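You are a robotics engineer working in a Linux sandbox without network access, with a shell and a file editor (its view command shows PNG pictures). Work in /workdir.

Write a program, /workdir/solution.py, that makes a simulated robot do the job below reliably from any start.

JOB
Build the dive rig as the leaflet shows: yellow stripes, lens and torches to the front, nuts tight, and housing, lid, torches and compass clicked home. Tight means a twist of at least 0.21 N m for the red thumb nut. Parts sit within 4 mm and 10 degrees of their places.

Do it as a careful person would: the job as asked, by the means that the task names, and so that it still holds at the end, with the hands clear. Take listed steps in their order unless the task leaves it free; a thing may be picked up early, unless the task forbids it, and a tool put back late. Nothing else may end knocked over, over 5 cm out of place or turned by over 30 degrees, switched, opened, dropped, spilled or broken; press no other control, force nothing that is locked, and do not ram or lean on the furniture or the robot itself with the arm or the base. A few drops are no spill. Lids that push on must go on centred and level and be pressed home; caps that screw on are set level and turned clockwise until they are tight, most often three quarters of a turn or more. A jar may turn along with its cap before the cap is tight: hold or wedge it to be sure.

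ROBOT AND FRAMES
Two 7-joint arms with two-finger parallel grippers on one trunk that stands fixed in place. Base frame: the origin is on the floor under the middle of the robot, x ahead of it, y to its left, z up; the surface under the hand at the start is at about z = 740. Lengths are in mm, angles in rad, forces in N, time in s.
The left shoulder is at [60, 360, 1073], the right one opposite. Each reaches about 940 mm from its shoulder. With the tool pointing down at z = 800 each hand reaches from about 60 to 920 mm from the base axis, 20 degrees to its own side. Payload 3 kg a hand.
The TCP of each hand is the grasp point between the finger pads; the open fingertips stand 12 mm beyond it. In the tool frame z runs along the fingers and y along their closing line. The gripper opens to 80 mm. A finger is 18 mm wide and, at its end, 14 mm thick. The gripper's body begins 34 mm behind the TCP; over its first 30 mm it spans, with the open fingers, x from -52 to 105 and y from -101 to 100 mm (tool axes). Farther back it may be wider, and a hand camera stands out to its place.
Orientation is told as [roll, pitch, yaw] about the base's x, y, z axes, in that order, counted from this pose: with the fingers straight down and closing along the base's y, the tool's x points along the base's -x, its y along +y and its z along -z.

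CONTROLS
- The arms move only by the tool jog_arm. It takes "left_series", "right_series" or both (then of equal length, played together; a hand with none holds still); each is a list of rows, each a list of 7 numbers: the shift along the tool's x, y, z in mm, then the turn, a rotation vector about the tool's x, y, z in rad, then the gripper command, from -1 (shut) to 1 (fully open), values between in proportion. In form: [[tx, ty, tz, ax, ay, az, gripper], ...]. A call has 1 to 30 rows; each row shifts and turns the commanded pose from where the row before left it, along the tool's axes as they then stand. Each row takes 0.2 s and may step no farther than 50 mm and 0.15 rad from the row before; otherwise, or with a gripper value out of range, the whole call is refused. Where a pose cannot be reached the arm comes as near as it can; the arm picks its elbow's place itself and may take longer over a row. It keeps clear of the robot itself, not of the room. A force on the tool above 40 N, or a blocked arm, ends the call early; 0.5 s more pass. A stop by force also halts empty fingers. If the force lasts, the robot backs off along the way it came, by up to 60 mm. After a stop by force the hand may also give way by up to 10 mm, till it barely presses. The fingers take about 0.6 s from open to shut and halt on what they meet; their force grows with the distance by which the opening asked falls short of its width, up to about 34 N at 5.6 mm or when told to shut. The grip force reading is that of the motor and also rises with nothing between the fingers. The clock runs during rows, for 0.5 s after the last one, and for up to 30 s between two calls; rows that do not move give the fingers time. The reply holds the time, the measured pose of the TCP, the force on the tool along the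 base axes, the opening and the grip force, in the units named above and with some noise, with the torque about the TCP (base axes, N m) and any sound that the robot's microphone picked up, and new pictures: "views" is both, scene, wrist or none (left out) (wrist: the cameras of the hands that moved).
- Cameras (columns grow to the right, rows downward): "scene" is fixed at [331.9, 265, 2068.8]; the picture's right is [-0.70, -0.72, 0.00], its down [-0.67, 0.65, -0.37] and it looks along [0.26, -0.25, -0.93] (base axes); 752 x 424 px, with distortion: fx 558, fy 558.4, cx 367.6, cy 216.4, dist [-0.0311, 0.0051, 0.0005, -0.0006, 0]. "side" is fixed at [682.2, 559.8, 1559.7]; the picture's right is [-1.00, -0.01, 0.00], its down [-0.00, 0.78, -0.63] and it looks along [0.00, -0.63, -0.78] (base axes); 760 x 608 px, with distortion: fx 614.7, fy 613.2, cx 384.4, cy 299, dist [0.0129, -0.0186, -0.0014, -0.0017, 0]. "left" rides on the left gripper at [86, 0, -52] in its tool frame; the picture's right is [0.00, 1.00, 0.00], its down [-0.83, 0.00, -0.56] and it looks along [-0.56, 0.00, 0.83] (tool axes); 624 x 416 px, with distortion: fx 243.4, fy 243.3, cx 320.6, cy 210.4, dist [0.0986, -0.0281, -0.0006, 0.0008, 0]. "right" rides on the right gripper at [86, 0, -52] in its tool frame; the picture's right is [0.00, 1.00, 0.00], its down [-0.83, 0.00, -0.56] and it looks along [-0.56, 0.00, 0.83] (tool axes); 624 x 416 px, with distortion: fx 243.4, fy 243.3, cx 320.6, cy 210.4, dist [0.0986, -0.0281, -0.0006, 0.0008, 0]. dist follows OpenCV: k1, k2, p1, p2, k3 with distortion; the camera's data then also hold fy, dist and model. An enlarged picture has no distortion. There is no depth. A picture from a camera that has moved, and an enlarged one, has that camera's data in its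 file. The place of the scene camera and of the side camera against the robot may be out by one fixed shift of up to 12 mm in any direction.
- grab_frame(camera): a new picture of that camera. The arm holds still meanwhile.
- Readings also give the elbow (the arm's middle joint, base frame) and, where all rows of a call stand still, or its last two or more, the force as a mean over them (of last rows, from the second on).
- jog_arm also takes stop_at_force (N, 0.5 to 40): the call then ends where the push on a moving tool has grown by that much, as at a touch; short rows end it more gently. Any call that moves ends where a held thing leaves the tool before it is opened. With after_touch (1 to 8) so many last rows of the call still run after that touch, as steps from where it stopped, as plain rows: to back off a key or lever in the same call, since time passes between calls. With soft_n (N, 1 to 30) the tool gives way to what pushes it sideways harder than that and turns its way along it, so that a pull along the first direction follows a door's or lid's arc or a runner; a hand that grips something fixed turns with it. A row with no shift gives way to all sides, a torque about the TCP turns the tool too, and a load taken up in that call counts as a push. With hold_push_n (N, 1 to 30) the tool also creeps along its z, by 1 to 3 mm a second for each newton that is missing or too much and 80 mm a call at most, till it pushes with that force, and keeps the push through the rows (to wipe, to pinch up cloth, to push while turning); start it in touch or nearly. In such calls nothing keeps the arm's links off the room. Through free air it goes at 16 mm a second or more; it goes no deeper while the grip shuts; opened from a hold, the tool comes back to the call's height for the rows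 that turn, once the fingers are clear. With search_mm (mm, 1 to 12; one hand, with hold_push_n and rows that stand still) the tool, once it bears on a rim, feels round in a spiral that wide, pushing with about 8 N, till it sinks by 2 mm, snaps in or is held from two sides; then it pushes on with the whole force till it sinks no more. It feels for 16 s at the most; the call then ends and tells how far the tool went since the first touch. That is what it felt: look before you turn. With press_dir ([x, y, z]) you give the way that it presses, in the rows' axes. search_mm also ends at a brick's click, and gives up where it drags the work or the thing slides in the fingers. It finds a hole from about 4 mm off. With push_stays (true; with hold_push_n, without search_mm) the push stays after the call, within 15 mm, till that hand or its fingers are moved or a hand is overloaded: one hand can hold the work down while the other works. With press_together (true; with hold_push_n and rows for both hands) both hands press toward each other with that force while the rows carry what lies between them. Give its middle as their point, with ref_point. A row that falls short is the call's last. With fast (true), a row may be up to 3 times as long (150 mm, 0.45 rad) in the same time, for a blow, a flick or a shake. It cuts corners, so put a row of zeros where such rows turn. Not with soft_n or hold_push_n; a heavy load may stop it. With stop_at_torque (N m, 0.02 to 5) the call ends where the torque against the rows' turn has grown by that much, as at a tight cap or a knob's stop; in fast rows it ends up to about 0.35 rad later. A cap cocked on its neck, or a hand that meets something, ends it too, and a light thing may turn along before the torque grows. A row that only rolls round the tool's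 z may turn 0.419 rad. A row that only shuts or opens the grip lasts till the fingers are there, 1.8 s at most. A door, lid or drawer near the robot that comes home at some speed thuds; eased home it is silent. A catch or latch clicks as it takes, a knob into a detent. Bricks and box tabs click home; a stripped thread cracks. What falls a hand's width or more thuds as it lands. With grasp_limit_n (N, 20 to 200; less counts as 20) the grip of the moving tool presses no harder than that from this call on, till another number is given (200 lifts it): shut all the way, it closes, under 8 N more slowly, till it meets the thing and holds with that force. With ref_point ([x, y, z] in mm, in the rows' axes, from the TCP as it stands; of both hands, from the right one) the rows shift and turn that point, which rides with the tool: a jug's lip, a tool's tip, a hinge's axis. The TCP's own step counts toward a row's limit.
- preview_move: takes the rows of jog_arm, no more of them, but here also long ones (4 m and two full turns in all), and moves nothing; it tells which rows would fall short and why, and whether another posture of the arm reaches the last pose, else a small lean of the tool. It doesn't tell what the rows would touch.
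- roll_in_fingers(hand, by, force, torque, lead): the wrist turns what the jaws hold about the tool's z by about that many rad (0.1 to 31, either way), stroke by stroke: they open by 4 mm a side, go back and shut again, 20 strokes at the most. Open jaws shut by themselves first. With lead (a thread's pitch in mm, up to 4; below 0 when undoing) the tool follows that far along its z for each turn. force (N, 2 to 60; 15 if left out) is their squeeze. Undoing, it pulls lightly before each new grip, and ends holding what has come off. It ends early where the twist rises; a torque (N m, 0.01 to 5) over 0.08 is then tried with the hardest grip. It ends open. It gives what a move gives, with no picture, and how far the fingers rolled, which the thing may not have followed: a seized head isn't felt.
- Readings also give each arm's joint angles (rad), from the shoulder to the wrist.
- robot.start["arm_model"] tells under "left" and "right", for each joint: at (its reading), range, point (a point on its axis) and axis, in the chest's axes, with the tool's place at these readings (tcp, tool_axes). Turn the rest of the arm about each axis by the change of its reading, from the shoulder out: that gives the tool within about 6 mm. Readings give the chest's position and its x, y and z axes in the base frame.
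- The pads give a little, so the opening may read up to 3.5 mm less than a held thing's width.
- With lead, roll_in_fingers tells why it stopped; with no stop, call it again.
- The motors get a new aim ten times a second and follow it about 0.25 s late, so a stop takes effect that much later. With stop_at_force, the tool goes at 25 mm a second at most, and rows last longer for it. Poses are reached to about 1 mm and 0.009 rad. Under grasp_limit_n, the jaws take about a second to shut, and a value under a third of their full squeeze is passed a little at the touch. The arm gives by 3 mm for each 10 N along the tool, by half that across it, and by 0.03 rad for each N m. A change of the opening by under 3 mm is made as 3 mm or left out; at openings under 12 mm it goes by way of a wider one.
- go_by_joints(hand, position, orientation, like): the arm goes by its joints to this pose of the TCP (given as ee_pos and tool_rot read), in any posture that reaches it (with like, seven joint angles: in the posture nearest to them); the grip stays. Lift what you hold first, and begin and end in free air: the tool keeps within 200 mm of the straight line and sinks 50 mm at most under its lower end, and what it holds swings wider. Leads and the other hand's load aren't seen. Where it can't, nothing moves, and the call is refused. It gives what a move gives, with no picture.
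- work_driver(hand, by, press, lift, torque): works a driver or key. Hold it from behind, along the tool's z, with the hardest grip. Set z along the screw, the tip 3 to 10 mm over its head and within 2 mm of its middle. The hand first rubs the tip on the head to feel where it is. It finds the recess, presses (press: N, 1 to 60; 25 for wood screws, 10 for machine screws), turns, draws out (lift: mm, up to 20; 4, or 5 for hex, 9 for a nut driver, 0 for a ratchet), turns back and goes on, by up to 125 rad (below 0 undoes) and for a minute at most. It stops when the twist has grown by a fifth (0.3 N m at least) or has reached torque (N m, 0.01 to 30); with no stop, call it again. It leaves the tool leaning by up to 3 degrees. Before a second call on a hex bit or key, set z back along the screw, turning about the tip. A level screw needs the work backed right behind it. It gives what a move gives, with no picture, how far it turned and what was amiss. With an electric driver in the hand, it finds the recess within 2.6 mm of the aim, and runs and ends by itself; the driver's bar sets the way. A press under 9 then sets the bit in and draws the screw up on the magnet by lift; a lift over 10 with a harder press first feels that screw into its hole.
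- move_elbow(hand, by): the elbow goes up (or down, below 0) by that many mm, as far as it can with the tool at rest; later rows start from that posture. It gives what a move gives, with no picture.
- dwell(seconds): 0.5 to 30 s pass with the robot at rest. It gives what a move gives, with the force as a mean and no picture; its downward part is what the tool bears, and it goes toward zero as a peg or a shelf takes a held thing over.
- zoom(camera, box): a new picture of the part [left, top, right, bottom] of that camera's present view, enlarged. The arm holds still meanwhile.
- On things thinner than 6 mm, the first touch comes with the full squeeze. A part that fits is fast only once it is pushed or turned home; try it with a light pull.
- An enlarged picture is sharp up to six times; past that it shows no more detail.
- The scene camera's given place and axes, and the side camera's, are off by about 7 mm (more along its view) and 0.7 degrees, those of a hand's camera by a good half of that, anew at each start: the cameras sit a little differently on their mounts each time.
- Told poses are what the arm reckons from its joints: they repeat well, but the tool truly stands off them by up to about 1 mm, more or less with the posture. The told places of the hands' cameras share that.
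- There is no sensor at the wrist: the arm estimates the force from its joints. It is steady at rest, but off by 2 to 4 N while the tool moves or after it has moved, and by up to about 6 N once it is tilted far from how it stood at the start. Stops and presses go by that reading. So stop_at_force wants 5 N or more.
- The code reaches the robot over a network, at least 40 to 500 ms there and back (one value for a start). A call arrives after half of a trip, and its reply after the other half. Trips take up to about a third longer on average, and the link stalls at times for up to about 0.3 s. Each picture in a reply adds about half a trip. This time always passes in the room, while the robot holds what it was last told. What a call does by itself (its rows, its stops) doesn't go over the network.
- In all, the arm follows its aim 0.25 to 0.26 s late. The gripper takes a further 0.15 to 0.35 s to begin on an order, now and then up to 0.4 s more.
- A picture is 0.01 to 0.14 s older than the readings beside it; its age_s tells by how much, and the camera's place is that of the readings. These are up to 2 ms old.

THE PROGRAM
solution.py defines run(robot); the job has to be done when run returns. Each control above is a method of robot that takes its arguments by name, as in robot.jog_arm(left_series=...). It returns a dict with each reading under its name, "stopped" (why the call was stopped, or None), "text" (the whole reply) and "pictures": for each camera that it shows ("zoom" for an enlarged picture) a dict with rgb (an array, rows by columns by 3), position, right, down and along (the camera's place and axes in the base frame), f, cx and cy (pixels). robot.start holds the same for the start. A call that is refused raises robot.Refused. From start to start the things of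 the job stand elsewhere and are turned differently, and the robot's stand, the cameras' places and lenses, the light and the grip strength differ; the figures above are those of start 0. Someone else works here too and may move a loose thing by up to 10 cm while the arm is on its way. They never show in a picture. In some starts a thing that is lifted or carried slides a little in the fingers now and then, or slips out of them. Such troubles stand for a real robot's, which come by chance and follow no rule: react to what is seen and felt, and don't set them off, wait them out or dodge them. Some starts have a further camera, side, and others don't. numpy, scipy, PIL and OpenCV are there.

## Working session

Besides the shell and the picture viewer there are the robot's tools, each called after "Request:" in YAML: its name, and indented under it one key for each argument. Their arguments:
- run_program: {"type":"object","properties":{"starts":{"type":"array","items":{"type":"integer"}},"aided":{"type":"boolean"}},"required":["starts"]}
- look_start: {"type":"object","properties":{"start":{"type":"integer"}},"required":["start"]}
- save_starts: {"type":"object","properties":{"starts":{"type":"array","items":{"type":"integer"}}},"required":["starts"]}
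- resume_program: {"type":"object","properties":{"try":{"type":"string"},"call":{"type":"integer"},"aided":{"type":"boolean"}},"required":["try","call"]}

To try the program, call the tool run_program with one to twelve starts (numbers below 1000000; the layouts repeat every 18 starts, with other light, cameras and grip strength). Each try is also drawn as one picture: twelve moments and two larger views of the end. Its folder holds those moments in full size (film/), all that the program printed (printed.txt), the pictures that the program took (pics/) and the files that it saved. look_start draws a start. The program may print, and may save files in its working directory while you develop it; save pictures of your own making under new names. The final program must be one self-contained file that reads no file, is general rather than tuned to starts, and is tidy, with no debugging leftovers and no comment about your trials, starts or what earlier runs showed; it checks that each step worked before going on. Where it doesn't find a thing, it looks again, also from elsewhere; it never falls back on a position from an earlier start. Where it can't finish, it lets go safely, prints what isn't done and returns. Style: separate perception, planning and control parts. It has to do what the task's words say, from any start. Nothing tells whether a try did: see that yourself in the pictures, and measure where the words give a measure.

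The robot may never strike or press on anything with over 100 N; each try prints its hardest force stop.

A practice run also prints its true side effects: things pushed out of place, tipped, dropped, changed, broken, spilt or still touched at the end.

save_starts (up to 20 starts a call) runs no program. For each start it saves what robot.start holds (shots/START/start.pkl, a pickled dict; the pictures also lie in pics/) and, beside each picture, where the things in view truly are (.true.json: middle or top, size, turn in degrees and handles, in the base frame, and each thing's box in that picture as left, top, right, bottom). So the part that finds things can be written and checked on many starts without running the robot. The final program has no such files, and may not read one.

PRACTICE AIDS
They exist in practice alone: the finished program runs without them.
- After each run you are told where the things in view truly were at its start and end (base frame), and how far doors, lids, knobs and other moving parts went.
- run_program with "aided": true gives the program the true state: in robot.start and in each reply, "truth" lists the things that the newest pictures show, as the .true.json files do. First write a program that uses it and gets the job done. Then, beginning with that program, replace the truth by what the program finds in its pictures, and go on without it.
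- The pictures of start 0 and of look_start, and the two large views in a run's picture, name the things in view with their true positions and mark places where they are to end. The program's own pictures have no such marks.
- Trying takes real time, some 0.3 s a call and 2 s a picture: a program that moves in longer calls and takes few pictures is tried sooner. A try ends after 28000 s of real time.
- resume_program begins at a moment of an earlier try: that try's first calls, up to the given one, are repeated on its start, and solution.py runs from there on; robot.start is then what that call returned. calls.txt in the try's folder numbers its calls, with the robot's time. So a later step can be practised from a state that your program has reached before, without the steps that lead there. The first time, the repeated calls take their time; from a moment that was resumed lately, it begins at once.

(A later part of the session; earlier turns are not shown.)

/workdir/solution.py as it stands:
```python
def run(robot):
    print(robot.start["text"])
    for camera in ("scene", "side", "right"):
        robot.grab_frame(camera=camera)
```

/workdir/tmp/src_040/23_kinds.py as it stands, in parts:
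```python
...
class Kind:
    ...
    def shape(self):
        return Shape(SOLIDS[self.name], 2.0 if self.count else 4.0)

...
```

Request:
resume_program:
  try: "041_start84"
  call: 511

```text
start 84: the program ran to its end; ended at 1056 s after 3 calls; force stops 0; side effects: none; picture: runs/042_start84/film.png
truly, at the start (base frame, mm): blue rig base middle [715.0, 86.0, 805.0], turned -89.0 degrees; steel trim weight middle [603.0, 245.0, 746.0], turned 23.0 degrees; black hand grip middle [829.0, 449.0, 786.0], turned -90.0 degrees; steel trim weight middle [749.0, 345.0, 750.0], turned -23.0 degrees; black hand grip middle [821.0, 371.0, 786.0], turned -3.0 degrees; white rig camera middle [833.0, 316.0, 766.0], turned -174.0 degrees; orange slide filter middle [636.0, 332.0, 766.0], turned -90.0 degrees; blue top bar middle [723.0, -257.0, 771.0], turned 0.0 degrees; yellow float middle [741.0, -107.0, 766.0], turned -90.0 degrees; yellow float middle [741.0, -175.0, 766.0], turned -90.0 degrees; open-top rig housing middle [750.0, 444.0, 763.0], turned -90.0 degrees; teal housing lid middle [625.0, 445.0, 752.0], turned -90.0 degrees; red thumb nut middle [665.0, -101.0, 752.0], turned -75.0 degrees; red thumb nut middle [673.0, -175.0, 752.0], turned -90.0 degrees; black dive torch middle [819.0, -113.0, 779.0], turned -90.0 degrees; black dive torch middle [819.0, -181.0, 779.0], turned -90.0 degrees
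truly, at the end (base frame, mm): blue rig base middle [474.0, 1.0, 805.0], turned -90.0 degrees; steel trim weight middle [475.0, -91.0, 758.0], turned -52.0 degrees; black hand grip middle [475.0, -91.0, 806.0], turned 90.0 degrees; steel trim weight middle [474.0, 93.0, 758.0], turned -8.0 degrees; black hand grip middle [474.0, 93.0, 806.0], turned -2.0 degrees; white rig camera middle [478.0, 1.0, 778.0], turned -90.0 degrees; orange slide filter middle [454.0, 0.0, 785.0], turned -89.0 degrees; blue top bar middle [474.0, 1.0, 865.0], turned -90.0 degrees; yellow float middle [741.0, -107.0, 766.0], turned -90.0 degrees; yellow float middle [741.0, -175.0, 766.0], turned -90.0 degrees; open-top rig housing middle [473.0, 1.0, 771.0], turned -90.0 degrees; teal housing lid middle [478.0, 1.0, 798.0], turned -90.0 degrees; red thumb nut middle [474.0, -91.0, 864.0], turned -173.0 degrees; red thumb nut middle [473.0, 93.0, 864.0], turned -139.0 degrees; black dive torch middle [819.0, -113.0, 779.0], turned -90.0 degrees; black dive torch middle [819.0, -181.0, 779.0], turned -90.0 degrees
t: 1054.0
left_ee_pos: [421.6, 400.2, 1060.4]
left_tool_rot: [0.001, 0.0, -0.004]
left_ft_force: [0.7, -0.7, 0.7]
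left_wrist_torque: [-0.15, 0.35, 0.08]
left_width: 37.6
left_grip_force: 0.1
left_joint angles: [0.152, -0.581, -0.248, 2.648, -0.155, 1.068, 0.016]
left_elbow: [-42.9, 396.1, 1380.9]
right_ee_pos: [428.4, -342.9, 1035.4]
right_tool_rot: [0.004, -0.001, 0.004]
right_ft_force: [-3.0, 2.1, 1.8]
right_wrist_torque: [-0.25, -0.1, -0.08]
right_width: 40.6
right_grip_force: 0.1
right_joint angles: [0.611, -0.6, -0.55, 2.669, -0.349, 1.028, 0.326]
right_elbow: [-14.0, -463.9, 1374.1]
right joints allow a turn about the tool's z of: [2.967, -4.538]
the right forearm leant on something, up to 37 N
chest position: [0.1, -0.0, 1073.0]
chest axes: [[1.0, 0.0, -0.0001], [0.0, 1.0, 0.0002], [0.0001, -0.0002, 1.0]]
stops so far: 1
stopped in row 9 (right hand): the arm was blocked; the commanded pose is now the measured one
```

```bash
cd /workdir && cp tmp/final_040.py solution.py && ls runs/042_start84 runs/042_start84/pics runs/042_start84/film; grep -l "leant" runs/*/printed.txt runs/*/trace.txt 2>/dev/null; grep -h "leant\|blocked" runs/*/trace.txt | cut -c1-330 | head -30; cat tmp/hooks.py
```

```text
runs/042_start84:
calls.txt
film
film.png
pics
printed.txt
solution.py

runs/042_start84/film:
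00_0s.png
01_23s.png
02_78s.png
03_135s.png
04_194s.png
05_259s.png
06_362s.png
07_451s.png
08_630s.png
09_780s.png
10_1015s.png
11_1056s.png

runs/042_start84/pics:
562_scene.json
562_scene.png
563_side.json
563_side.png
564_right.json
564_right.png
runs/042_start84/printed.txt
runs/019_start4/trace.txt
runs/019_start7/trace.txt
runs/022_start1/trace.txt
runs/028_start45/trace.txt
runs/039_start69/trace.txt
[194]    ! jog_arm 440.70 stopped in row 1 (right hand): the arm was blocked (forearm on something outside); the commanded pose is now t | the right forearm leant on something, up to 47 N / hardest press of base, trunk or arm so far: 46 N
[313]    ! jog_arm 682.10 stopped in row 9 (right hand): the arm was blocked (forearm on something outside); the commanded pose is now t | the right forearm leant on something, up to 71 N / hardest press of base, trunk or arm so far: 46 N
[313] TROUBLE bar the right arm did not get through (stopped in row 9 (right hand): the arm was blocked (forearm on something outside); the commanded pose is now the measured one)
[214]    ! jog_arm 432.10 stopped in row 11 (right hand): the arm was blocked (forearm on something outside); the commanded pose is now  | the right forearm leant on something, up to 36 N
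[215]    ! jog_arm 433.10 stopped in row 2 (right hand): the arm was blocked; the commanded pose is now the measured one | the right forearm leant on something, up to 62 N / hardest press of base, trunk or arm so far: 55 N
[216]    ! jog_arm 433.90 stopped in row 2 (right hand): the arm was blocked (forearm on something outside); the commanded pose is now t | the right forearm leant on something, up to 71 N / heard: thud / hardest press of base, trunk or arm so far: 64 N
[217]    ! jog_arm 434.90 stopped in row 1 (right hand): the arm was blocked (forearm on something outside); the commanded pose is now t | the right forearm leant on something, up to 46 N / hardest press of base, trunk or arm so far: 64 N
[218]    ! jog_arm 436.90 stopped in row 2 (right hand): the arm was blocked (forearm on something outside); the commanded pose is now t | the right forearm leant on something, up to 47 N / hardest press of base, trunk or arm so far: 64 N
[218] TROUBLE compass the right arm did not get through (stopped in row 2 (right hand): the arm was blocked (forearm on something outside); the commanded pose is now the measured one)
[219]    ! jog_arm 443.30 stopped in row 2 (right hand): the arm was blocked (forearm on something outside); the commanded pose is now t | the right forearm leant on something, up to 48 N / hardest press of base, trunk or arm so far: 64 N
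[219] TROUBLE nut the right arm did not get through (stopped in row 2 (right hand): the arm was blocked (forearm on something outside); the commanded pose is now the measured one)
[220]    ! jog_arm 448.20 stopped in row 1 (right hand): the arm was blocked (forearm on something outside); the commanded pose is now t | the right forearm leant on something, up to 61 N / hardest press of base, trunk or arm so far: 64 N
[220] TROUBLE float the right arm did not get through (stopped in row 1 (right hand): the arm was blocked (forearm on something outside); the commanded pose is now the measured one)
[221]    ! jog_arm 454.50 stopped in row 1 (right hand): the arm was blocked (forearm on something outside); the commanded pose is now t | the right forearm leant on something, up to 82 N / hardest press of base, trunk or arm so far: 80 N
[221] TROUBLE torch the right arm did not get through (stopped in row 1 (right hand): the arm was blocked (forearm on something outside); the commanded pose is now the measured one)
[222]    ! jog_arm 464.00  | the right forearm leant on something, up to 100 N / hardest press of base, trunk or arm so far: 100 N
[251]    ! jog_arm 521.60  | the right forearm leant on something, up to 14 N / hardest press of base, trunk or arm so far: 100 N
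[252]    ! jog_arm 522.60  | the right forearm leant on something, up to 11 N / hardest press of base, trunk or arm so far: 100 N
[254]    ! jog_arm 526.40 stopped in row 5 (right hand): the arm was blocked (forearm on something outside); the commanded pose is now t | the right forearm leant on something, up to 34 N / heard: thud / hardest press of base, trunk or arm so far: 100 N
[58]    ! jog_arm 1152.90 stopped in row 19 (right hand): the arm was blocked (forearm on something outside); the commanded pose is now  | the right forearm leant on something, up to 46 N / hardest press of base, trunk or arm so far: 45 N
[59]    ! jog_arm 1154.60  | the right forearm leant on something, up to 9 N / hardest press of base, trunk or arm so far: 45 N
[65]    ! jog_arm 1164.30 stopped in row 6 (right hand): the arm was blocked (forearm on something outside); the commanded pose is now t | the right forearm leant on something, up to 45 N / hardest press of base, trunk or arm so far: 45 N
[66]    ! jog_arm 1165.80  | the right forearm leant on something, up to 7 N / hardest press of base, trunk or arm so far: 45 N
[72]    ! jog_arm 1175.20 stopped in row 4 (right hand): the arm was blocked; the commanded pose is now the measured one | the right forearm leant on something, up to 17 N / hardest press of base, trunk or arm so far: 45 N
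[79]    ! jog_arm 1186.70 stopped in row 6 (right hand): the arm was blocked (forearm on something outside); the commanded pose is now t | the right forearm leant on something, up to 46 N / hardest press of base, trunk or arm so far: 45 N
[86]    ! jog_arm 1198.70 stopped in row 6 (right hand): the arm was blocked (forearm on something outside); the commanded pose is now t | the right forearm leant on something, up to 45 N / hardest press of base, trunk or arm so far: 45 N
[93]    ! jog_arm 1210.80 stopped in row 6 (right hand): the arm was blocked (forearm on something outside); the commanded pose is now t | the right forearm leant on something, up to 46 N / hardest press of base, trunk or arm so far: 45 N
[100]    ! jog_arm 1222.70 stopped in row 7 (right hand): the arm was blocked (forearm on something outside); the commanded pose is now t | the right forearm leant on something, up to 52 N / hardest press of base, trunk or arm so far: 52 N
[101]    ! jog_arm 1224.40  | the right forearm leant on something, up to 5 N / hardest press of base, trunk or arm so far: 52 N
[816]    ! jog_arm 1583.40 stopped in row 16 (right hand): the arm was blocked (forearm on something outside); the commanded pose is now  | the right forearm leant on something, up to 60 N


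# ---- development hooks ----
import pickle, time, traceback, os
np.set_printoptions(precision=3, suppress=True, linewidth=200)
_LOG = []; _OUT = []; _T0 = time.process_time()
def _fmt(a):
    if isinstance(a, Fit):
        p = '' if a.pose is None else ' @%.1f,%.1f,%.1f y%.1f l%.2f' % (*a.pose[:3, 3], np.degrees(heading(a.pose)), lean(a.pose))
        return '#%d ' % getattr(a, 'number', -1) + 'e%.2f c%.2f n%d in%.1f x=%s%s' % (a.edges, a.colours, a.count, a.in_picture, ','.join('%.3g' % round(v, 3 if abs(v) < .095 else 2) for v in a.x), p)
    return '%.2f' % a if isinstance(a, float) else str(a)
def TRACE(*a):
    _OUT.append('[%d] ' % len(_LOG) + ' '.join(map(_fmt, a)))
_KNOWN = ('t:', 'left_', 'right_', 'chest ', 'left joints', 'right joints')
class _Rec:
    def __init__(s, robot): s._r = robot; s.start = robot.start; s.Refused = robot.Refused
    def __getattr__(s, name):
        def call(**k):
            r = getattr(s._r, name)(**k)
            _LOG.append((name, k, dict(r)))
            if name not in ('zoom', 'grab_frame'):
                extra = [l for l in r['text'].split('\n') if l.strip() and not l.startswith(_KNOWN + ('stops so far', 'stopped in'))]
                if extra or r['stopped']: TRACE('   !', name, r.get('t'), (r['stopped'] or '')[:110], '|', ' / '.join(extra)[:330])
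            return r
        return call
_FITS = []
_view_init, _fit_pose = View.__init__, fit_pose
def _vi(self, *a, **k): _view_init(self, *a, **k); self.number = len(_LOG) - 1
View.__init__ = _vi
def _names(bodies): return [(next((n for n, k in KINDS.items() if k.__dict__.get('shape') is s), None), T) for s, T in bodies]
def fit_pose(views, bodies, sigma, others=(), frame=None, **o):
    r = _fit_pose(views, bodies, sigma, others, frame, **o); r.number = len(_FITS)
    _FITS.append(dict(views=[(v.number, v.pose, v.grey) for v in views], bodies=_names(bodies), others=_names(others), sigma=sigma, frame=frame, pose=r.pose, score=r.score))
    return r
def _state(b):
    return dict(fix=[(t.kind.name, t.pose) for t in b.scene.fixtures], things=[(t.kind.name, t.pose, t.mounted) for t in b.scene.things],
                arms=[(a.mount, a.grey, a.asked) for a in b.arms], loads=[(b.scene.things.index(a.load), a.in_hand, a.held_width) if a.load in b.scene.things else None for a in b.arms], done={STEPS.index(k): b.scene.things.index(v) for k, v in b.done.items()}, clicked=[STEPS.index(k) for k in b.clicked], lost=[(t.kind.name, t.pose) for t in b.scene.lost], start=_START[0], calls=len(_LOG) + _OFFSET[0])
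def _restore(b, st):
    b.scene.fixtures = [Thing(KINDS[n], T) for n, T in st['fix']]; b.scene.things = [Thing(KINDS[n], T, m) for n, T, m in st['things']]
    for a, (m, g, k) in zip(b.arms, st['arms']): a.mount, a.grey, a.asked = m, g, k
    for a, l in zip(b.arms, st.get('loads', ())):
        if l: a.load, a.in_hand, a.held_width = b.scene.things[l[0]], l[1], l[2]
    b.done = {STEPS[k]: (min(b.scene.named(STEPS[k].part, True), key=lambda t: gap_between(t.pose, b.seat(STEPS[k]))) if v is True else b.scene.things[v]) for k, v in st['done'].items()}
    b.clicked = {STEPS[k] for k in st.get('clicked', [k for k in st['done'] if STEPS[k].clicks])}; b.scene.lost = [Thing(KINDS[n], T) for n, T in st.get('lost', ())]
_STATES = {}; _START = []; _OFFSET = [0]
def CHECKPOINT(b, name):
    name = name or 'T%d' % len(_LOG); _STATES[name] = _state(b); TRACE('=====', name, 't=%s' % b.link.reading['t'], 'cpu %.0f' % (time.process_time() - _T0))
    if name == STOP: raise SystemExit
def run(robot):
    robot = _Rec(robot); st = pickle.loads(RESUME) if RESUME else None
    if st: robot.start = {**st['start'], **robot.start}; _OFFSET[0] = st['calls']
    _START.append({k: v for k, v in robot.start.items() if k not in ('pictures', 'truth')})
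    try:
        b = Builder(robot)
        if st:
            _restore(b, st)
            for a in b.arms: b.persist(b.empty_hand, a)
        try: b.build()
        except Trouble as e: _OUT.append('GAVE UP %s' % e); print(_OUT[-1])
        b.withdraw(); print('not done', b.not_done())
    except SystemExit: pass
    except Trouble as e: _OUT.append('GAVE UP %s' % e); print(_OUT[-1])
    except BaseException: _OUT.append(traceback.format_exc()[-1200:]); print(_OUT[-1][-200:])
    finally:
        open('trace.txt', 'w').write('\n'.join(_OUT) + '\n'); pickle.dump(_STATES, open('states.pkl', 'wb'))
        for n, k, r in _LOG:
            for p in r['pictures'].values(): p['rgb'] = cv2.imencode('.jpg', np.asarray(p['rgb']), [1, 97])[1]
        pickle.dump((_START[0], _LOG, _FITS), open('log.pkl', 'wb')); print('calls', len(_LOG), 't', b.link.reading['t'], 'cpu %.0f' % (time.process_time() - _T0))
```

View /workdir/runs/042_start84/film.png

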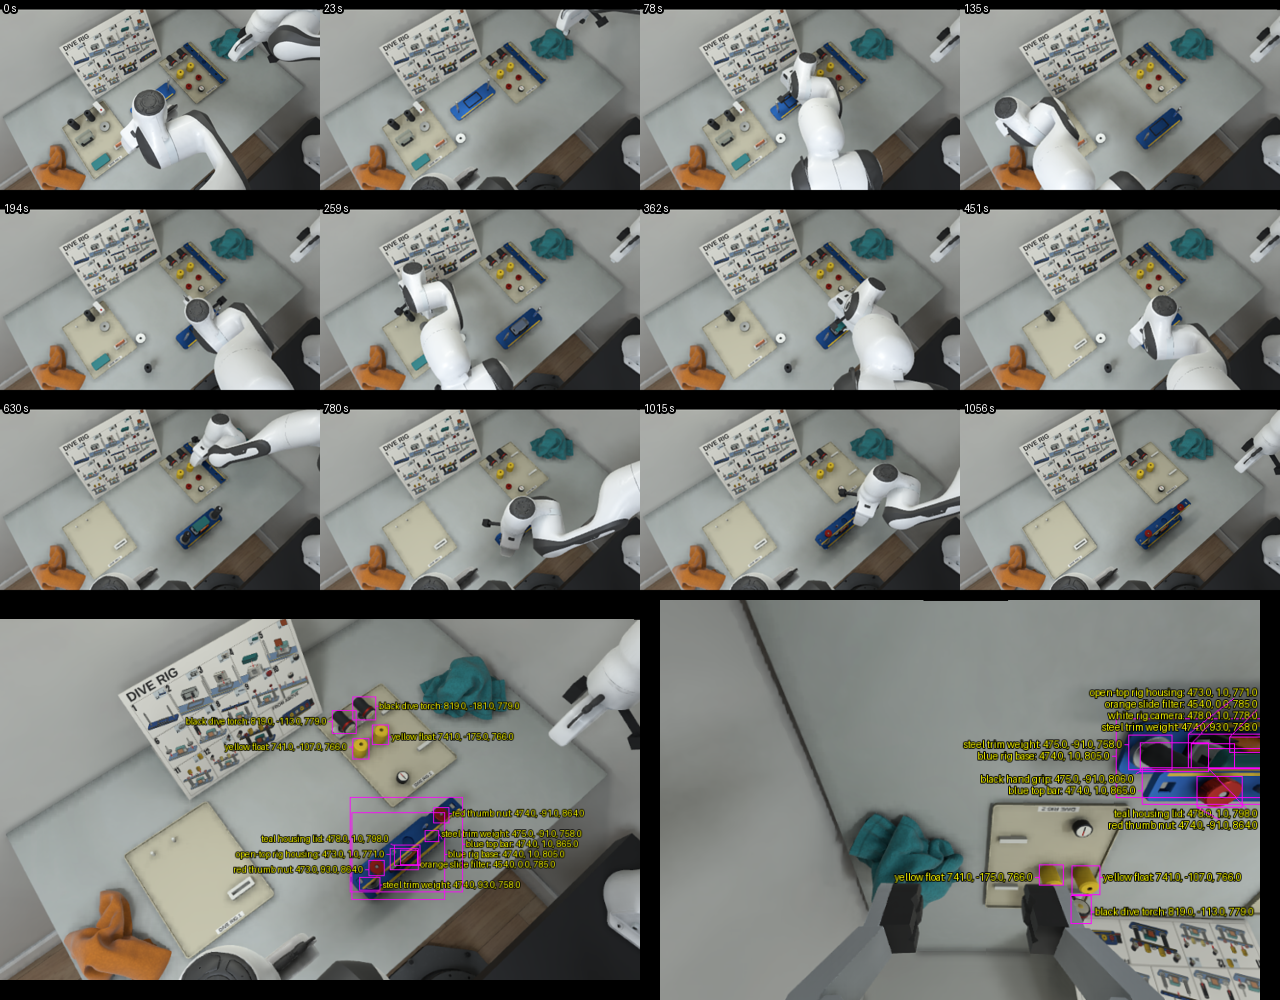

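```bash
cd /workdir && cat src/40_reach.py
```

```text
# ----------------------------------------------------------------------------
# Planning: what an arm reaches, and what the hand would touch
# ----------------------------------------------------------------------------

class Linkage:
    """An arm's joints, for telling which tool poses it reaches with the elbow up.

    shunned lists the poses that the arm has failed to reach all the same.
    """

    def __init__(self, model, chest):
        self.rest = np.array(model["at"])
        self.low, self.high = np.array(model["range"]).T
        self.points = apply(chest, model["point"])
        self.axes = unit(np.array(model["axis"]) @ chest[:3, :3].T)
        self.tcp = apply(chest, model["tcp"])
        self.tool_axes = np.array(model["tool_axes"]) @ chest[:3, :3].T
        self.side = np.sign(self.points[0, 1])
        self.roll_sign = np.sign(self.axes[6] @ self.tool_axes[2])
        self.shunned = []

    def _chain(self, angles):
        """The tool's place and axes, and each joint's axis and point, for many postures."""
        R, shift, axes, points = np.tile(np.eye(3), (len(angles), 1, 1)), 0.0, [], []
        for k, turn in enumerate((angles - self.rest).T):
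            axes.append(R @ self.axes[k])
            points.append(R @ self.points[k] + shift)
            R = R @ Rotation.from_rotvec(turn[:, None] * self.axes[k]).as_matrix()
            shift = points[-1] - R @ self.points[k]
        return R @ self.tcp + shift, R @ self.tool_axes.T, np.stack(axes, 1), np.stack(points, 1)

    def postures(self, tools):
        """Joint angles for each tool pose, and by how many mm they miss it."""
        angles = np.tile(self.rest * [1, 1, 0, 1, 0, 1, 1], (len(tools), 1))
        freedom = np.array([1, 1, 0.15, 1, 1, 1, 0])
        for _ in range(22):
            tcp, R, axes, points = self._chain(angles)
            miss = np.c_[tools[:, :3, 3] - tcp, 200 * (tools[:, :3, 2] - R[:, :, 2])]
            J = np.concatenate([np.cross(axes, tcp[:, None] - points),
                                200 * np.cross(axes, R[:, None, :, 2])], axis=2) * freedom[:, None]
            step = np.linalg.solve(J @ J.swapaxes(1, 2) + 100 * np.eye(7), J @ miss[..., None])[..., 0]
            angles = angles + freedom * step / np.maximum(np.abs(step).max(axis=1, keepdims=True) / 0.3, 1)
        roll = np.arctan2((tools[:, :3, 0] * R[:, :, 1]).sum(axis=1), (tools[:, :3, 0] * R[:, :, 0]).sum(axis=1))
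        middle = (self.low[6] + self.high[6]) / 2
        angles[:, 6] = middle + wrap(angles[:, 6] + self.roll_sign * roll - middle)
        return angles, norm(miss, axis=1)

    def elbow(self, tool):
        return self._chain(self.postures(tool[None])[0])[3][0, 3]

    def balls(self, angles):
        """The middles of balls that take in the forearm and the wrist, which bulges to one side."""
        _, _, axes, points = self._chain(angles)
        back, aside = np.array([[0, 0], [0, 75], [70, 70], [140, 50], [210, 0], [280, 0], [384, 0]]).T[..., None]
        return points[:, None, 5] + self.side * back * axes[:, None, 4] + aside * axes[:, None, 5]

    def strain(self, tools, relief):
        """A cost for each tool pose: 0 where it is easy, infinite where it is out of reach."""
        angles, miss = self.postures(tools)
        margin = np.minimum(angles - self.low, self.high - angles).min(axis=1)
        balls = self.balls(angles)
        beside = np.minimum(balls[..., 1].min(axis=1) - relief.BALL, (tools[:, 1] @ hand_corners().T).min(axis=1))
        room = np.minimum(beside - relief.wall, -relief.ball_lack(balls))
        across = -self.side * tools[:, 1, 3]
        cost = (2 * ramp(angles[:, 3], 1.1, 0.65) + 2 * ramp(margin, 0.5, 0.15) + ramp(across, -100, 200)
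                + 2 * ramp(room, 60, 15))
        for T in self.shunned:
            alike = (tools[:, :3, :3] * T[:3, :3]).sum(axis=(1, 2)) > 1 + 2 * np.cos(0.45)
            cost += 8 * (alike & (norm(tools[:, :2, 3] - T[:2, 3], axis=1) < 70))
        return np.where((miss < 1) & (angles[:, 3] > 0.65) & (margin > 0.15) & (across < 200) & (room > 15),
                        cost, np.inf)

    def roll_room(self, angles):
        """How far the tool can still turn about its own axis in the positive sense."""
        return self.high[6] - angles[6] if self.roll_sign > 0 else angles[6] - self.low[6]

    def turn_to(self, start, angles, goal):
        """The change of yaw from one tool pose to another that keeps the wrist in its range."""
        bearing = [np.arctan2(*(T[:2, 3] - self.points[0, :2])[::-1]) for T in (start, goal)]
        wrist = self.postures(goal[None])[0][0, 6] - angles[6]
        likely = bearing[1] - bearing[0] + np.sign(self.axes[6, 2]) * wrist
        return likely + wrap(bearings(goal)[3] - bearings(start)[3] - likely)


def tool_at(x, y, z, yaw=0.0, pitch=0.0, roll=0.0):
    return pose(x, y, z, yaw, pitch, roll) @ TOOL_DOWN


def tilt(tools):
    """How far tools lean from pointing straight down."""
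    return np.arccos(np.clip(-tools[..., 2, 2], -1, 1))


def bearings(tool):
    """A tool's place, its yaw if it were put upright, and the turns about x and y that lean it."""
    swing = unit(np.cross(-UP, tool[:3, 2])) * tilt(tool)
    return np.r_[tool[:3, 3], heading(twist(np.r_[0, 0, 0, -swing]) @ tool @ TOOL_DOWN), swing[:2]]


def from_bearings(numbers):
    return nudged(tool_at(*numbers[:4]), np.r_[0, 0, 0, numbers[4:], 0])


class Relief:
    """The height of what stands on the table, on a grid of millimetres.

    Each layer has a wider margin round things than the one before. The hand
    comes and goes straight up and down, so it is clear where it is above them.
    """
    CORNER, SIZE = np.array([150, -850]), np.array([1000, 1700])
    CLUTTER, BALL = 85.0, 65.0

    def __init__(self, scene, but=(), closest=1.5):
        margins = (closest, 3, 6, 12)
        top = np.zeros(self.SIZE, np.float32)
        for shape, T in scene.bodies(but) + [f.body for f in scene.fixtures]:
            points = apply(T, shape.skin)
            points = points[points[:, 2] > TABLE + TRAY_FLOOR + 0.5]
            np.maximum.at(top, self.cells(points), points[:, 2])
        top = cv2.morphologyEx(top, cv2.MORPH_CLOSE, np.ones((5, 5), np.uint8))
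        self.layers = []
        for before, margin in zip((0,) + margins, margins):
            width = 2 * (int(margin + 0.5) - int(before + 0.5)) + 1
            top = cv2.dilate(top, cv2.getStructuringElement(cv2.MORPH_ELLIPSE, (width, width)))
            self.layers.append(top + margin / 2)
        self.floor = np.full(self.SIZE, TABLE, np.float32)
        sides = []
        for tray in scene.fixtures[:2]:
            rim = apply(tray.pose, np.c_[outline(tray.kind.shape.high[:2], 0, 1)[0], np.zeros(8)])
            cv2.fillConvexPoly(self.floor, np.int32(self.cells(rim))[::-1].T.copy(), TABLE + TRAY_FLOOR)
            sides.extend(self.cells(rim)[1])
        for beyond in (np.s_[:, :min(sides) - 15], np.s_[:, max(sides) + 15:]):
            for layer in self.layers[2:]:
                layer[beyond] = np.maximum(layer[beyond], TABLE + self.CLUTTER)
        self.wall = scene.table[0][1]

    @cached_property
    def ball_heights(self):
        """How low the middle of a ball can come, on a grid of centimetres."""
        coarse = np.maximum(self.layers[-1], TABLE).reshape(-1, 10, self.SIZE[1] // 10, 10).max(axis=(1, 3))
        rise = self.BALL ** 2 - 100.0 * (np.mgrid[-6:7, -6:7] ** 2).sum(axis=0)
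        return grey_dilation(coarse, footprint=rise > 0, structure=np.sqrt(np.maximum(rise, 0)))

    def ball_lack(self, balls):
        """How far each row of balls would have to rise to be clear."""
        x, y = self.cells(balls.reshape(-1, 3))
        return (self.ball_heights[x // 10, y // 10].reshape(balls.shape[:2]) - balls[..., 2]).max(axis=1)

    def cells(self, points):
        return tuple(np.clip(np.rint(points[:, :2] - self.CORNER).astype(int), 0, self.SIZE - 1).T)

    def lack(self, points, over_floor):
        """For each layer, how far these points would have to rise to be clear."""
        cells = self.cells(points)
        floor = (self.floor[cells] + over_floor - points[:, 2]).max()
        return np.array([max((layer[cells] - points[:, 2]).max(), floor) for layer in self.layers])

    def hand_lack(self, tool, opening):
        """The lack of the fingers and that of the rest of the hand."""
        return np.array([self.lack(apply(tool, finger_points(opening)), 1.0),
                         self.lack(apply(tool, hand_points()), 6.0)])

    @staticmethod
    def crowding(lack):
        """The cost of the margins that the hand does not keep."""
        weights = np.array([[np.inf, 2.0, 0.8, 0.3], [np.inf, 4.0, 1.5, 0.6]])
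        return float(weights[lack > 1e-3].sum())

    def cruise(self, way, linkage, opening, load):
        """The least heights of the TCP at which arm, hand and load pass over things along a way."""
        points = np.concatenate([finger_points(opening)[::3], hand_points()[::2], load])
        lack = np.maximum([self.lack(apply(T, points), 15.0)[-1] for T in way],
                          self.ball_lack(linkage.balls(linkage.postures(way)[0])))
        return way[:, 2, 3] + lack + 12
```

```bash
cd /workdir && python3 - <<'E'
import cv2,numpy as np
a=cv2.imread('runs/042_start84/pics/562_scene.png');b=cv2.imread('runs/042_start84/pics/563_side.png');c=cv2.imread('runs/042_start84/pics/564_right.png')
M=np.zeros((max(b.shape[0],a.shape[0]+c.shape[0]),a.shape[1]+b.shape[1],3),np.uint8)
M[:a.shape[0],:a.shape[1]]=a;M[a.shape[0]:a.shape[0]+c.shape[0],:c.shape[1]]=c;M[:b.shape[0],a.shape[1]:]=b
cv2.imwrite('tmp/probe84.png',M)
E
for r in 019_start4 019_start7 022_start1 028_start45 039_start69; do echo $r; grep -c leant runs/$r/trace.txt; done; grep -n "leant" -B8 -A8 runs/039_start69/trace.txt | cut -c1-220; grep -n "wall\|self.table" src/*.py
```

```text
019_start4
2
019_start7
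12
022_start1
10
028_start45
16
039_start69
2
449-[656] pressed [ 0.7 -1.5  1.8] 4
450-[661] seated torch #536 e0.79 c1.00 n628 in1.0 x=0.041,0.42,-0.016,-0.006,-0.004,-0.007 @422.6,133.8,848.2 y-91.3 l0.01
451-[661] ===== 15_torch t=1060.4 cpu 108
452-[661] plan torch False 13.60 0.00 w 56
453-[666] confirm tray #537 e0.83 c0.98 n647 in1.0 x=-1.19,1.65,-0.001 @672.6,285.7,740.0 y-90.0 l0.00
454-[666] confirm torch #538 e0.71 c0.99 n337 in1.0 x=0.57,1.06,-0.055,-0.003 @556.8,157.0,749.6 y-121.0 l1.41
455-[666] take torch left [552.17 106.41 760.08  -1.71   0.78  -0.02] 72 [-0.3 -6.2]
456-[669] confirm torch #539 e0.76 c1.00 n317 in1.0 x=0.005,-0.39,-0.23,0.002 @556.8,156.6,749.4 y-120.9 l1.41
457:[670]    ! jog_arm 1083.20 stopped in row 10 (left hand): the arm was blocked (forearm on something outside); the commanded pose is now t | the left forearm leant on something, up to 45 N / hardest press of base, tru
458-[670] TROUBLE the hand met something on its way to the torch
459-[670] ===== T670 t=1083.2 cpu 109
460:[671]    ! jog_arm 1084.60  | the left forearm leant on something, up to 9 N / hardest press of base, trunk or arm so far: 44 N
461-[672]    ! jog_arm 1086.30  | hardest press of base, trunk or arm so far: 44 N
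462-[672] plan torch False 23.90 0.00 w 56
463-[673]    ! jog_arm 1090.00  | hardest press of base, trunk or arm so far: 44 N
464-[674]    ! jog_arm 1091.00  | hardest press of base, trunk or arm so far: 44 N
465-[675] confirm tray #540 e0.89 c0.93 n271 in0.4 x=0.42,-1.41,-0.001 @671.2,285.3,740.0 y-90.0 l0.00
466-[675] confirm torch #541 e0.69 c1.00 n334 in1.0 x=-0.56,0.37,-0.054,0.004 @556.1,157.0,749.3 y-120.6 l1.41
467-[675] take torch left [551.92 107.59 760.57  -1.69   0.37   0.04] 72 [ -1.3 -32.1]
468-[676]    ! jog_arm 1092.50  | hardest press of base, trunk or arm so far: 44 N
src/20_shapes.py:14:    The profile runs up the outer wall. With a core of zero the solid is round.
src/22_hand.py:71:    """The least distance from points to solids of upright walls."""
src/33_scene.py:60:        """The least and the greatest x and y of the table top. A wall stands along the least y."""
src/33_scene.py:72:        sheet, (low, high) = self.fixtures[2], self.table
src/40_reach.py:65:        room = np.minimum(beside - relief.wall, -relief.ball_lack(balls))
src/40_reach.py:137:        self.wall = scene.table[0][1]
```

View /workdir/tmp/probe84.png

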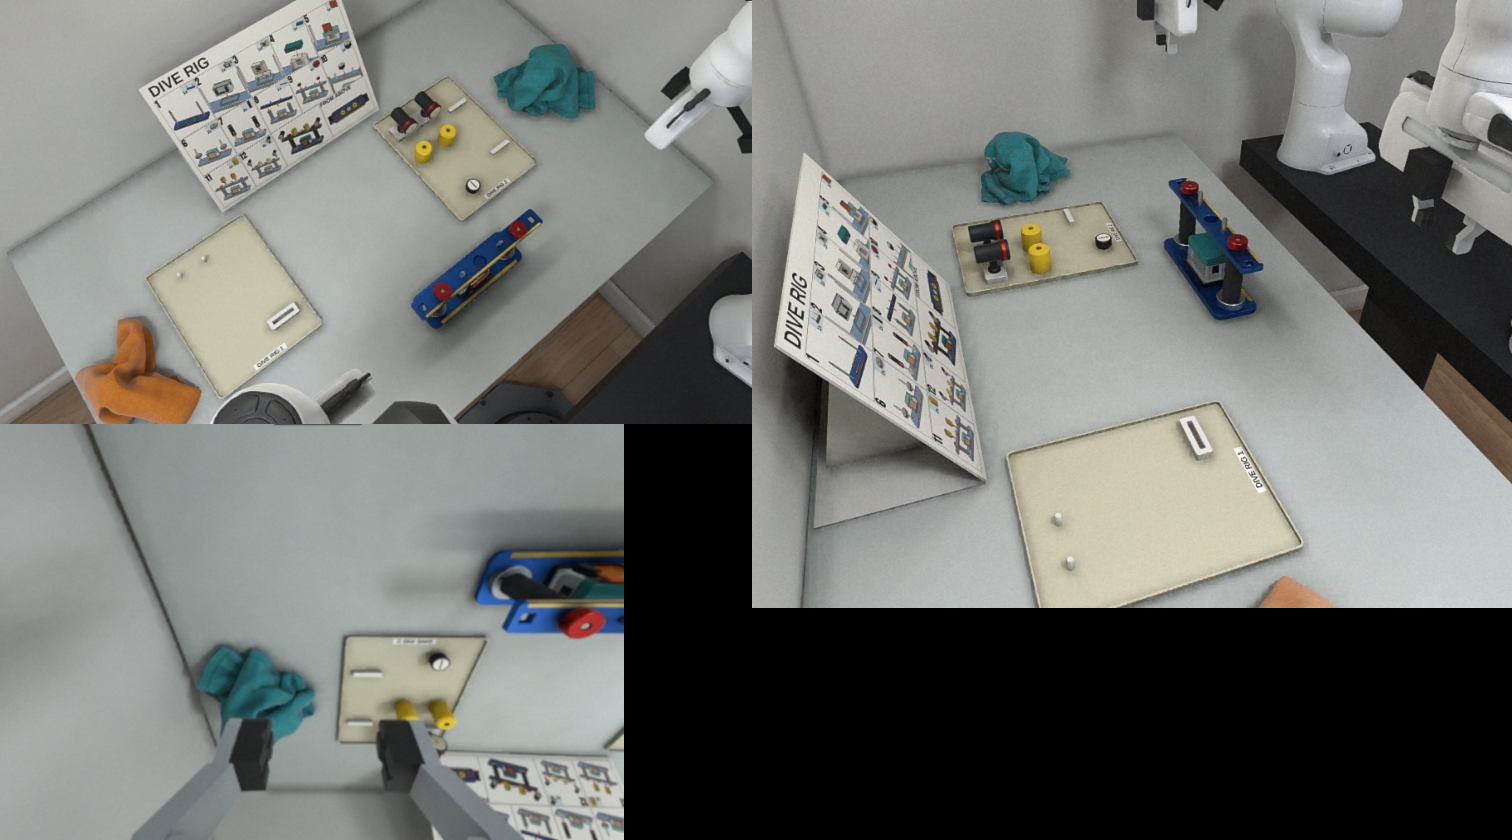

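```bash
cd /workdir && sed -n '1,140p' src/33_scene.py; ls -d runs/*/log.pkl | wc -l; ls -l --time-style=full-iso -d runs/041_start8[0-3] runs/041_start91 runs/040_start66 runs/038_start79 runs/038_start68 runs/042_start84; nproc
```

```text
# ----------------------------------------------------------------------------
# Perception: the scene
# ----------------------------------------------------------------------------

@dataclass(eq=False)
class Thing:
    kind: Kind
    pose: np.ndarray
    mounted: bool = False
    failed: list = field(default_factory=list)

    @property
    def body(self):
        return self.kind.shape, self.pose

    @property
    def middle(self):
        return apply(self.pose, self.kind.shape.middle)


@dataclass(eq=False)
class Suspect:
    """Something unaccounted for that shows a colour round a pixel and rests lower than top."""
    view: View
    pixel: np.ndarray
    colour: int
    top: float
    middle: np.ndarray = None


class Scene:
    """What is known of the things on the table, where the lost ones were last, and any hand in the way."""

    def __init__(self):
        self.fixtures, self.things, self.lost, self.hands = [], [], [], []

    def named(self, name, mounted=False):
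        return [t for t in self.things if t.kind.name == name and t.mounted == mounted]

    def missing(self, kind):
        return kind.count - sum(t.kind is kind for t in self.things)

    def lose(self, thing):
        if thing in self.things:
            self.things.remove(thing)
            self.lost.append(thing)

    def bodies(self, but=()):
        return [t.body for t in self.things + self.hands if t not in but]

    @property
    def bench(self):
        """The place, in front of the trays, at which the rig is built facing the robot."""
        return pose(self.fixtures[0].pose[0, 3] - 250, 0, TABLE, -pi / 2)

    @property
    def table(self):
        """The least and the greatest x and y of the table top. A wall stands along the least y."""
        middle = (self.fixtures[0].pose[:2, 3] + self.fixtures[1].pose[:2, 3]) / 2
        return middle + [-425, -685], middle + [370, 615]

    def floor(self, point):
        for tray in self.fixtures[:2]:
            if (np.abs(apply(inv(tray.pose), point)[:2]) < tray.kind.shape.high[:2]).all():
                return TABLE + TRAY_FLOOR
        return TABLE

    def on_table(self, point):
        """Whether a point is on the table in front of the leaflet."""
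        sheet, (low, high) = self.fixtures[2], self.table
        x, y, _ = apply(inv(sheet.pose), point)
        in_front = y < (-8 if abs(x) < sheet.kind.shape.high[0] else 120)
        return in_front and all(low - 20 < point[:2]) and point[1] < high[1]

    def find_fixtures(self, views):
        """Find the two trays, which face the robot, and the leaflet behind them."""
        trays = []
        for kind, side in ((KINDS["first tray"], 1), (KINDS["second tray"], -1)):
            template = TrayTemplate(kind.shape)
            found = [(*template.best_place(view, pixels, TABLE, (-pi / 2 - 0.1, -pi / 2 + 0.1)), view)
                     for view in views for pixels in patches(view, BEIGE, view.covered([]), 3000)
                     if side * view.on_plane(pixels, TABLE)[:, 1].mean() > 0]
            (x, y, yaw), score, view = max(found, key=lambda f: f[1], default=((0, 0, 0), 0, None))
            if score < 0.35:
                return False
            result = fit_pose([view], [(kind.shape, pose(x, y, TABLE, yaw))], [1, 1, 0, 0, 0, 0.006])
            TRACE(kind.name, score, result)
            trays.append(Thing(kind, result.pose))
        x, y, _ = (trays[0].pose[:3, 3] + trays[1].pose[:3, 3]) / 2
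        sheet = Thing(KINDS["leaflet"], pose(x + 180, y - 54, TABLE, -pi / 2))
        result = fit_pose(views, [sheet.body], [5, 3, 0, 0, 0, 0.01])
        TRACE("leaflet", result)
        if result.edges > 0.5:
            sheet.pose = result.pose
        self.fixtures = trays + [sheet]
        return True

    def guesses(self, view, kind, taken):
        """Poses at which a thing of this kind may stand, going by one picture."""
        if kind.key == STEEL:
            for x, y, _ in ring_centres(view, (22.5, 5.7), TABLE + 13.5, taken):
                yield pose(x, y, TABLE)
            return
        template = (OutlineTemplate if kind.name == "camera" else Template)(kind.shape, pose(), kind.key)
        z = TABLE + TRAY_FLOOR + kind.foot
        for pixels in patches(view, kind.key, taken, 12):
            spots = view.on_plane(pixels, z + template.anchors[:, 2].mean())
            size = norm(spots - spots.mean(axis=0), axis=1).max()
            wanted = norm(template.anchors - template.anchors.mean(axis=0), axis=1).max()
            if not 0.3 * wanted < size < 2 * wanted + 45 or not self.on_table(spots.mean(axis=0)):
                continue
            yaws = (0, 2 * pi / kind.turns if kind.turns else 0)
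            (x, y, yaw), score = template.best_place(view, pixels, z, yaws)
            if score > 0.5:
                yield pose(x, y, z, yaw)
                if kind.key == BLUE:
                    yield pose(x, y, z, yaw + pi)

    def refit(self, views, kind, guess, but=(), loose=1.0):
        """The pose of a thing that rests about as guessed."""
        yaw = loose * 2.5 / kind.shape.radius if kind.turns or lean(guess) > 0.1 else 0
        if kind.name == "bar":
            sigma = [2.5 * loose, 2.5 * loose, 4, 0.1, 0.03, yaw]
            return best_of(fit_pose(views, [(kind.shape, guess @ pose(roll=roll))], sigma, self.bodies(but))
                           for roll in (0, 0.22, -0.22))
        return fit_thing(views, kind, guess, [2 * loose, 2 * loose, 0.3, 0, 0, yaw], self.bodies(but),
                         pose(*apply(guess, kind.shape.middle)))

    def settled(self, view, kind, guess):
        """A guess, set down on what carries it and fitted to the picture."""
        ray = apply(guess, kind.shape.middle) - view.pose[:3, 3]
        for _ in range(2):
            guess = shifted(guess, ray * (self.floor(guess[:3, 3]) + kind.foot - guess[2, 3]) / ray[2])
        return self.refit([view], kind, guess)

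    def overlaps(self, kind, T):
        """Whether a thing at this pose would be where another one is known to be."""
        middle = apply(T, kind.shape.middle)
90
drwxr-xr-x 4 agent agent 4096 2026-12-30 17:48:37.797255762 +0000 runs/038_start68
drwxr-xr-x 4 agent agent 4096 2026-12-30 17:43:44.253243380 +0000 runs/038_start79
drwxr-xr-x 4 agent agent 4096 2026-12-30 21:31:53.001820749 +0000 runs/040_start66
drwxr-xr-x 4 agent agent 4096 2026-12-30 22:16:02.061932482 +0000 runs/041_start80
drwxr-xr-x 4 agent agent 4096 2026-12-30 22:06:55.473909428 +0000 runs/041_start81
drwxr-xr-x 4 agent agent 4096 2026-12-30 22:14:06.137927592 +0000 runs/041_start82
drwxr-xr-x 4 agent agent 4096 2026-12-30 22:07:05.985909871 +0000 runs/041_start83
drwxr-xr-x 4 agent agent 4096 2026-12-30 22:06:57.633909519 +0000 runs/041_start91
drwxr-xr-x 4 agent agent 4096 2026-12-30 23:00:53.186045989 +0000 runs/042_start84
2
```

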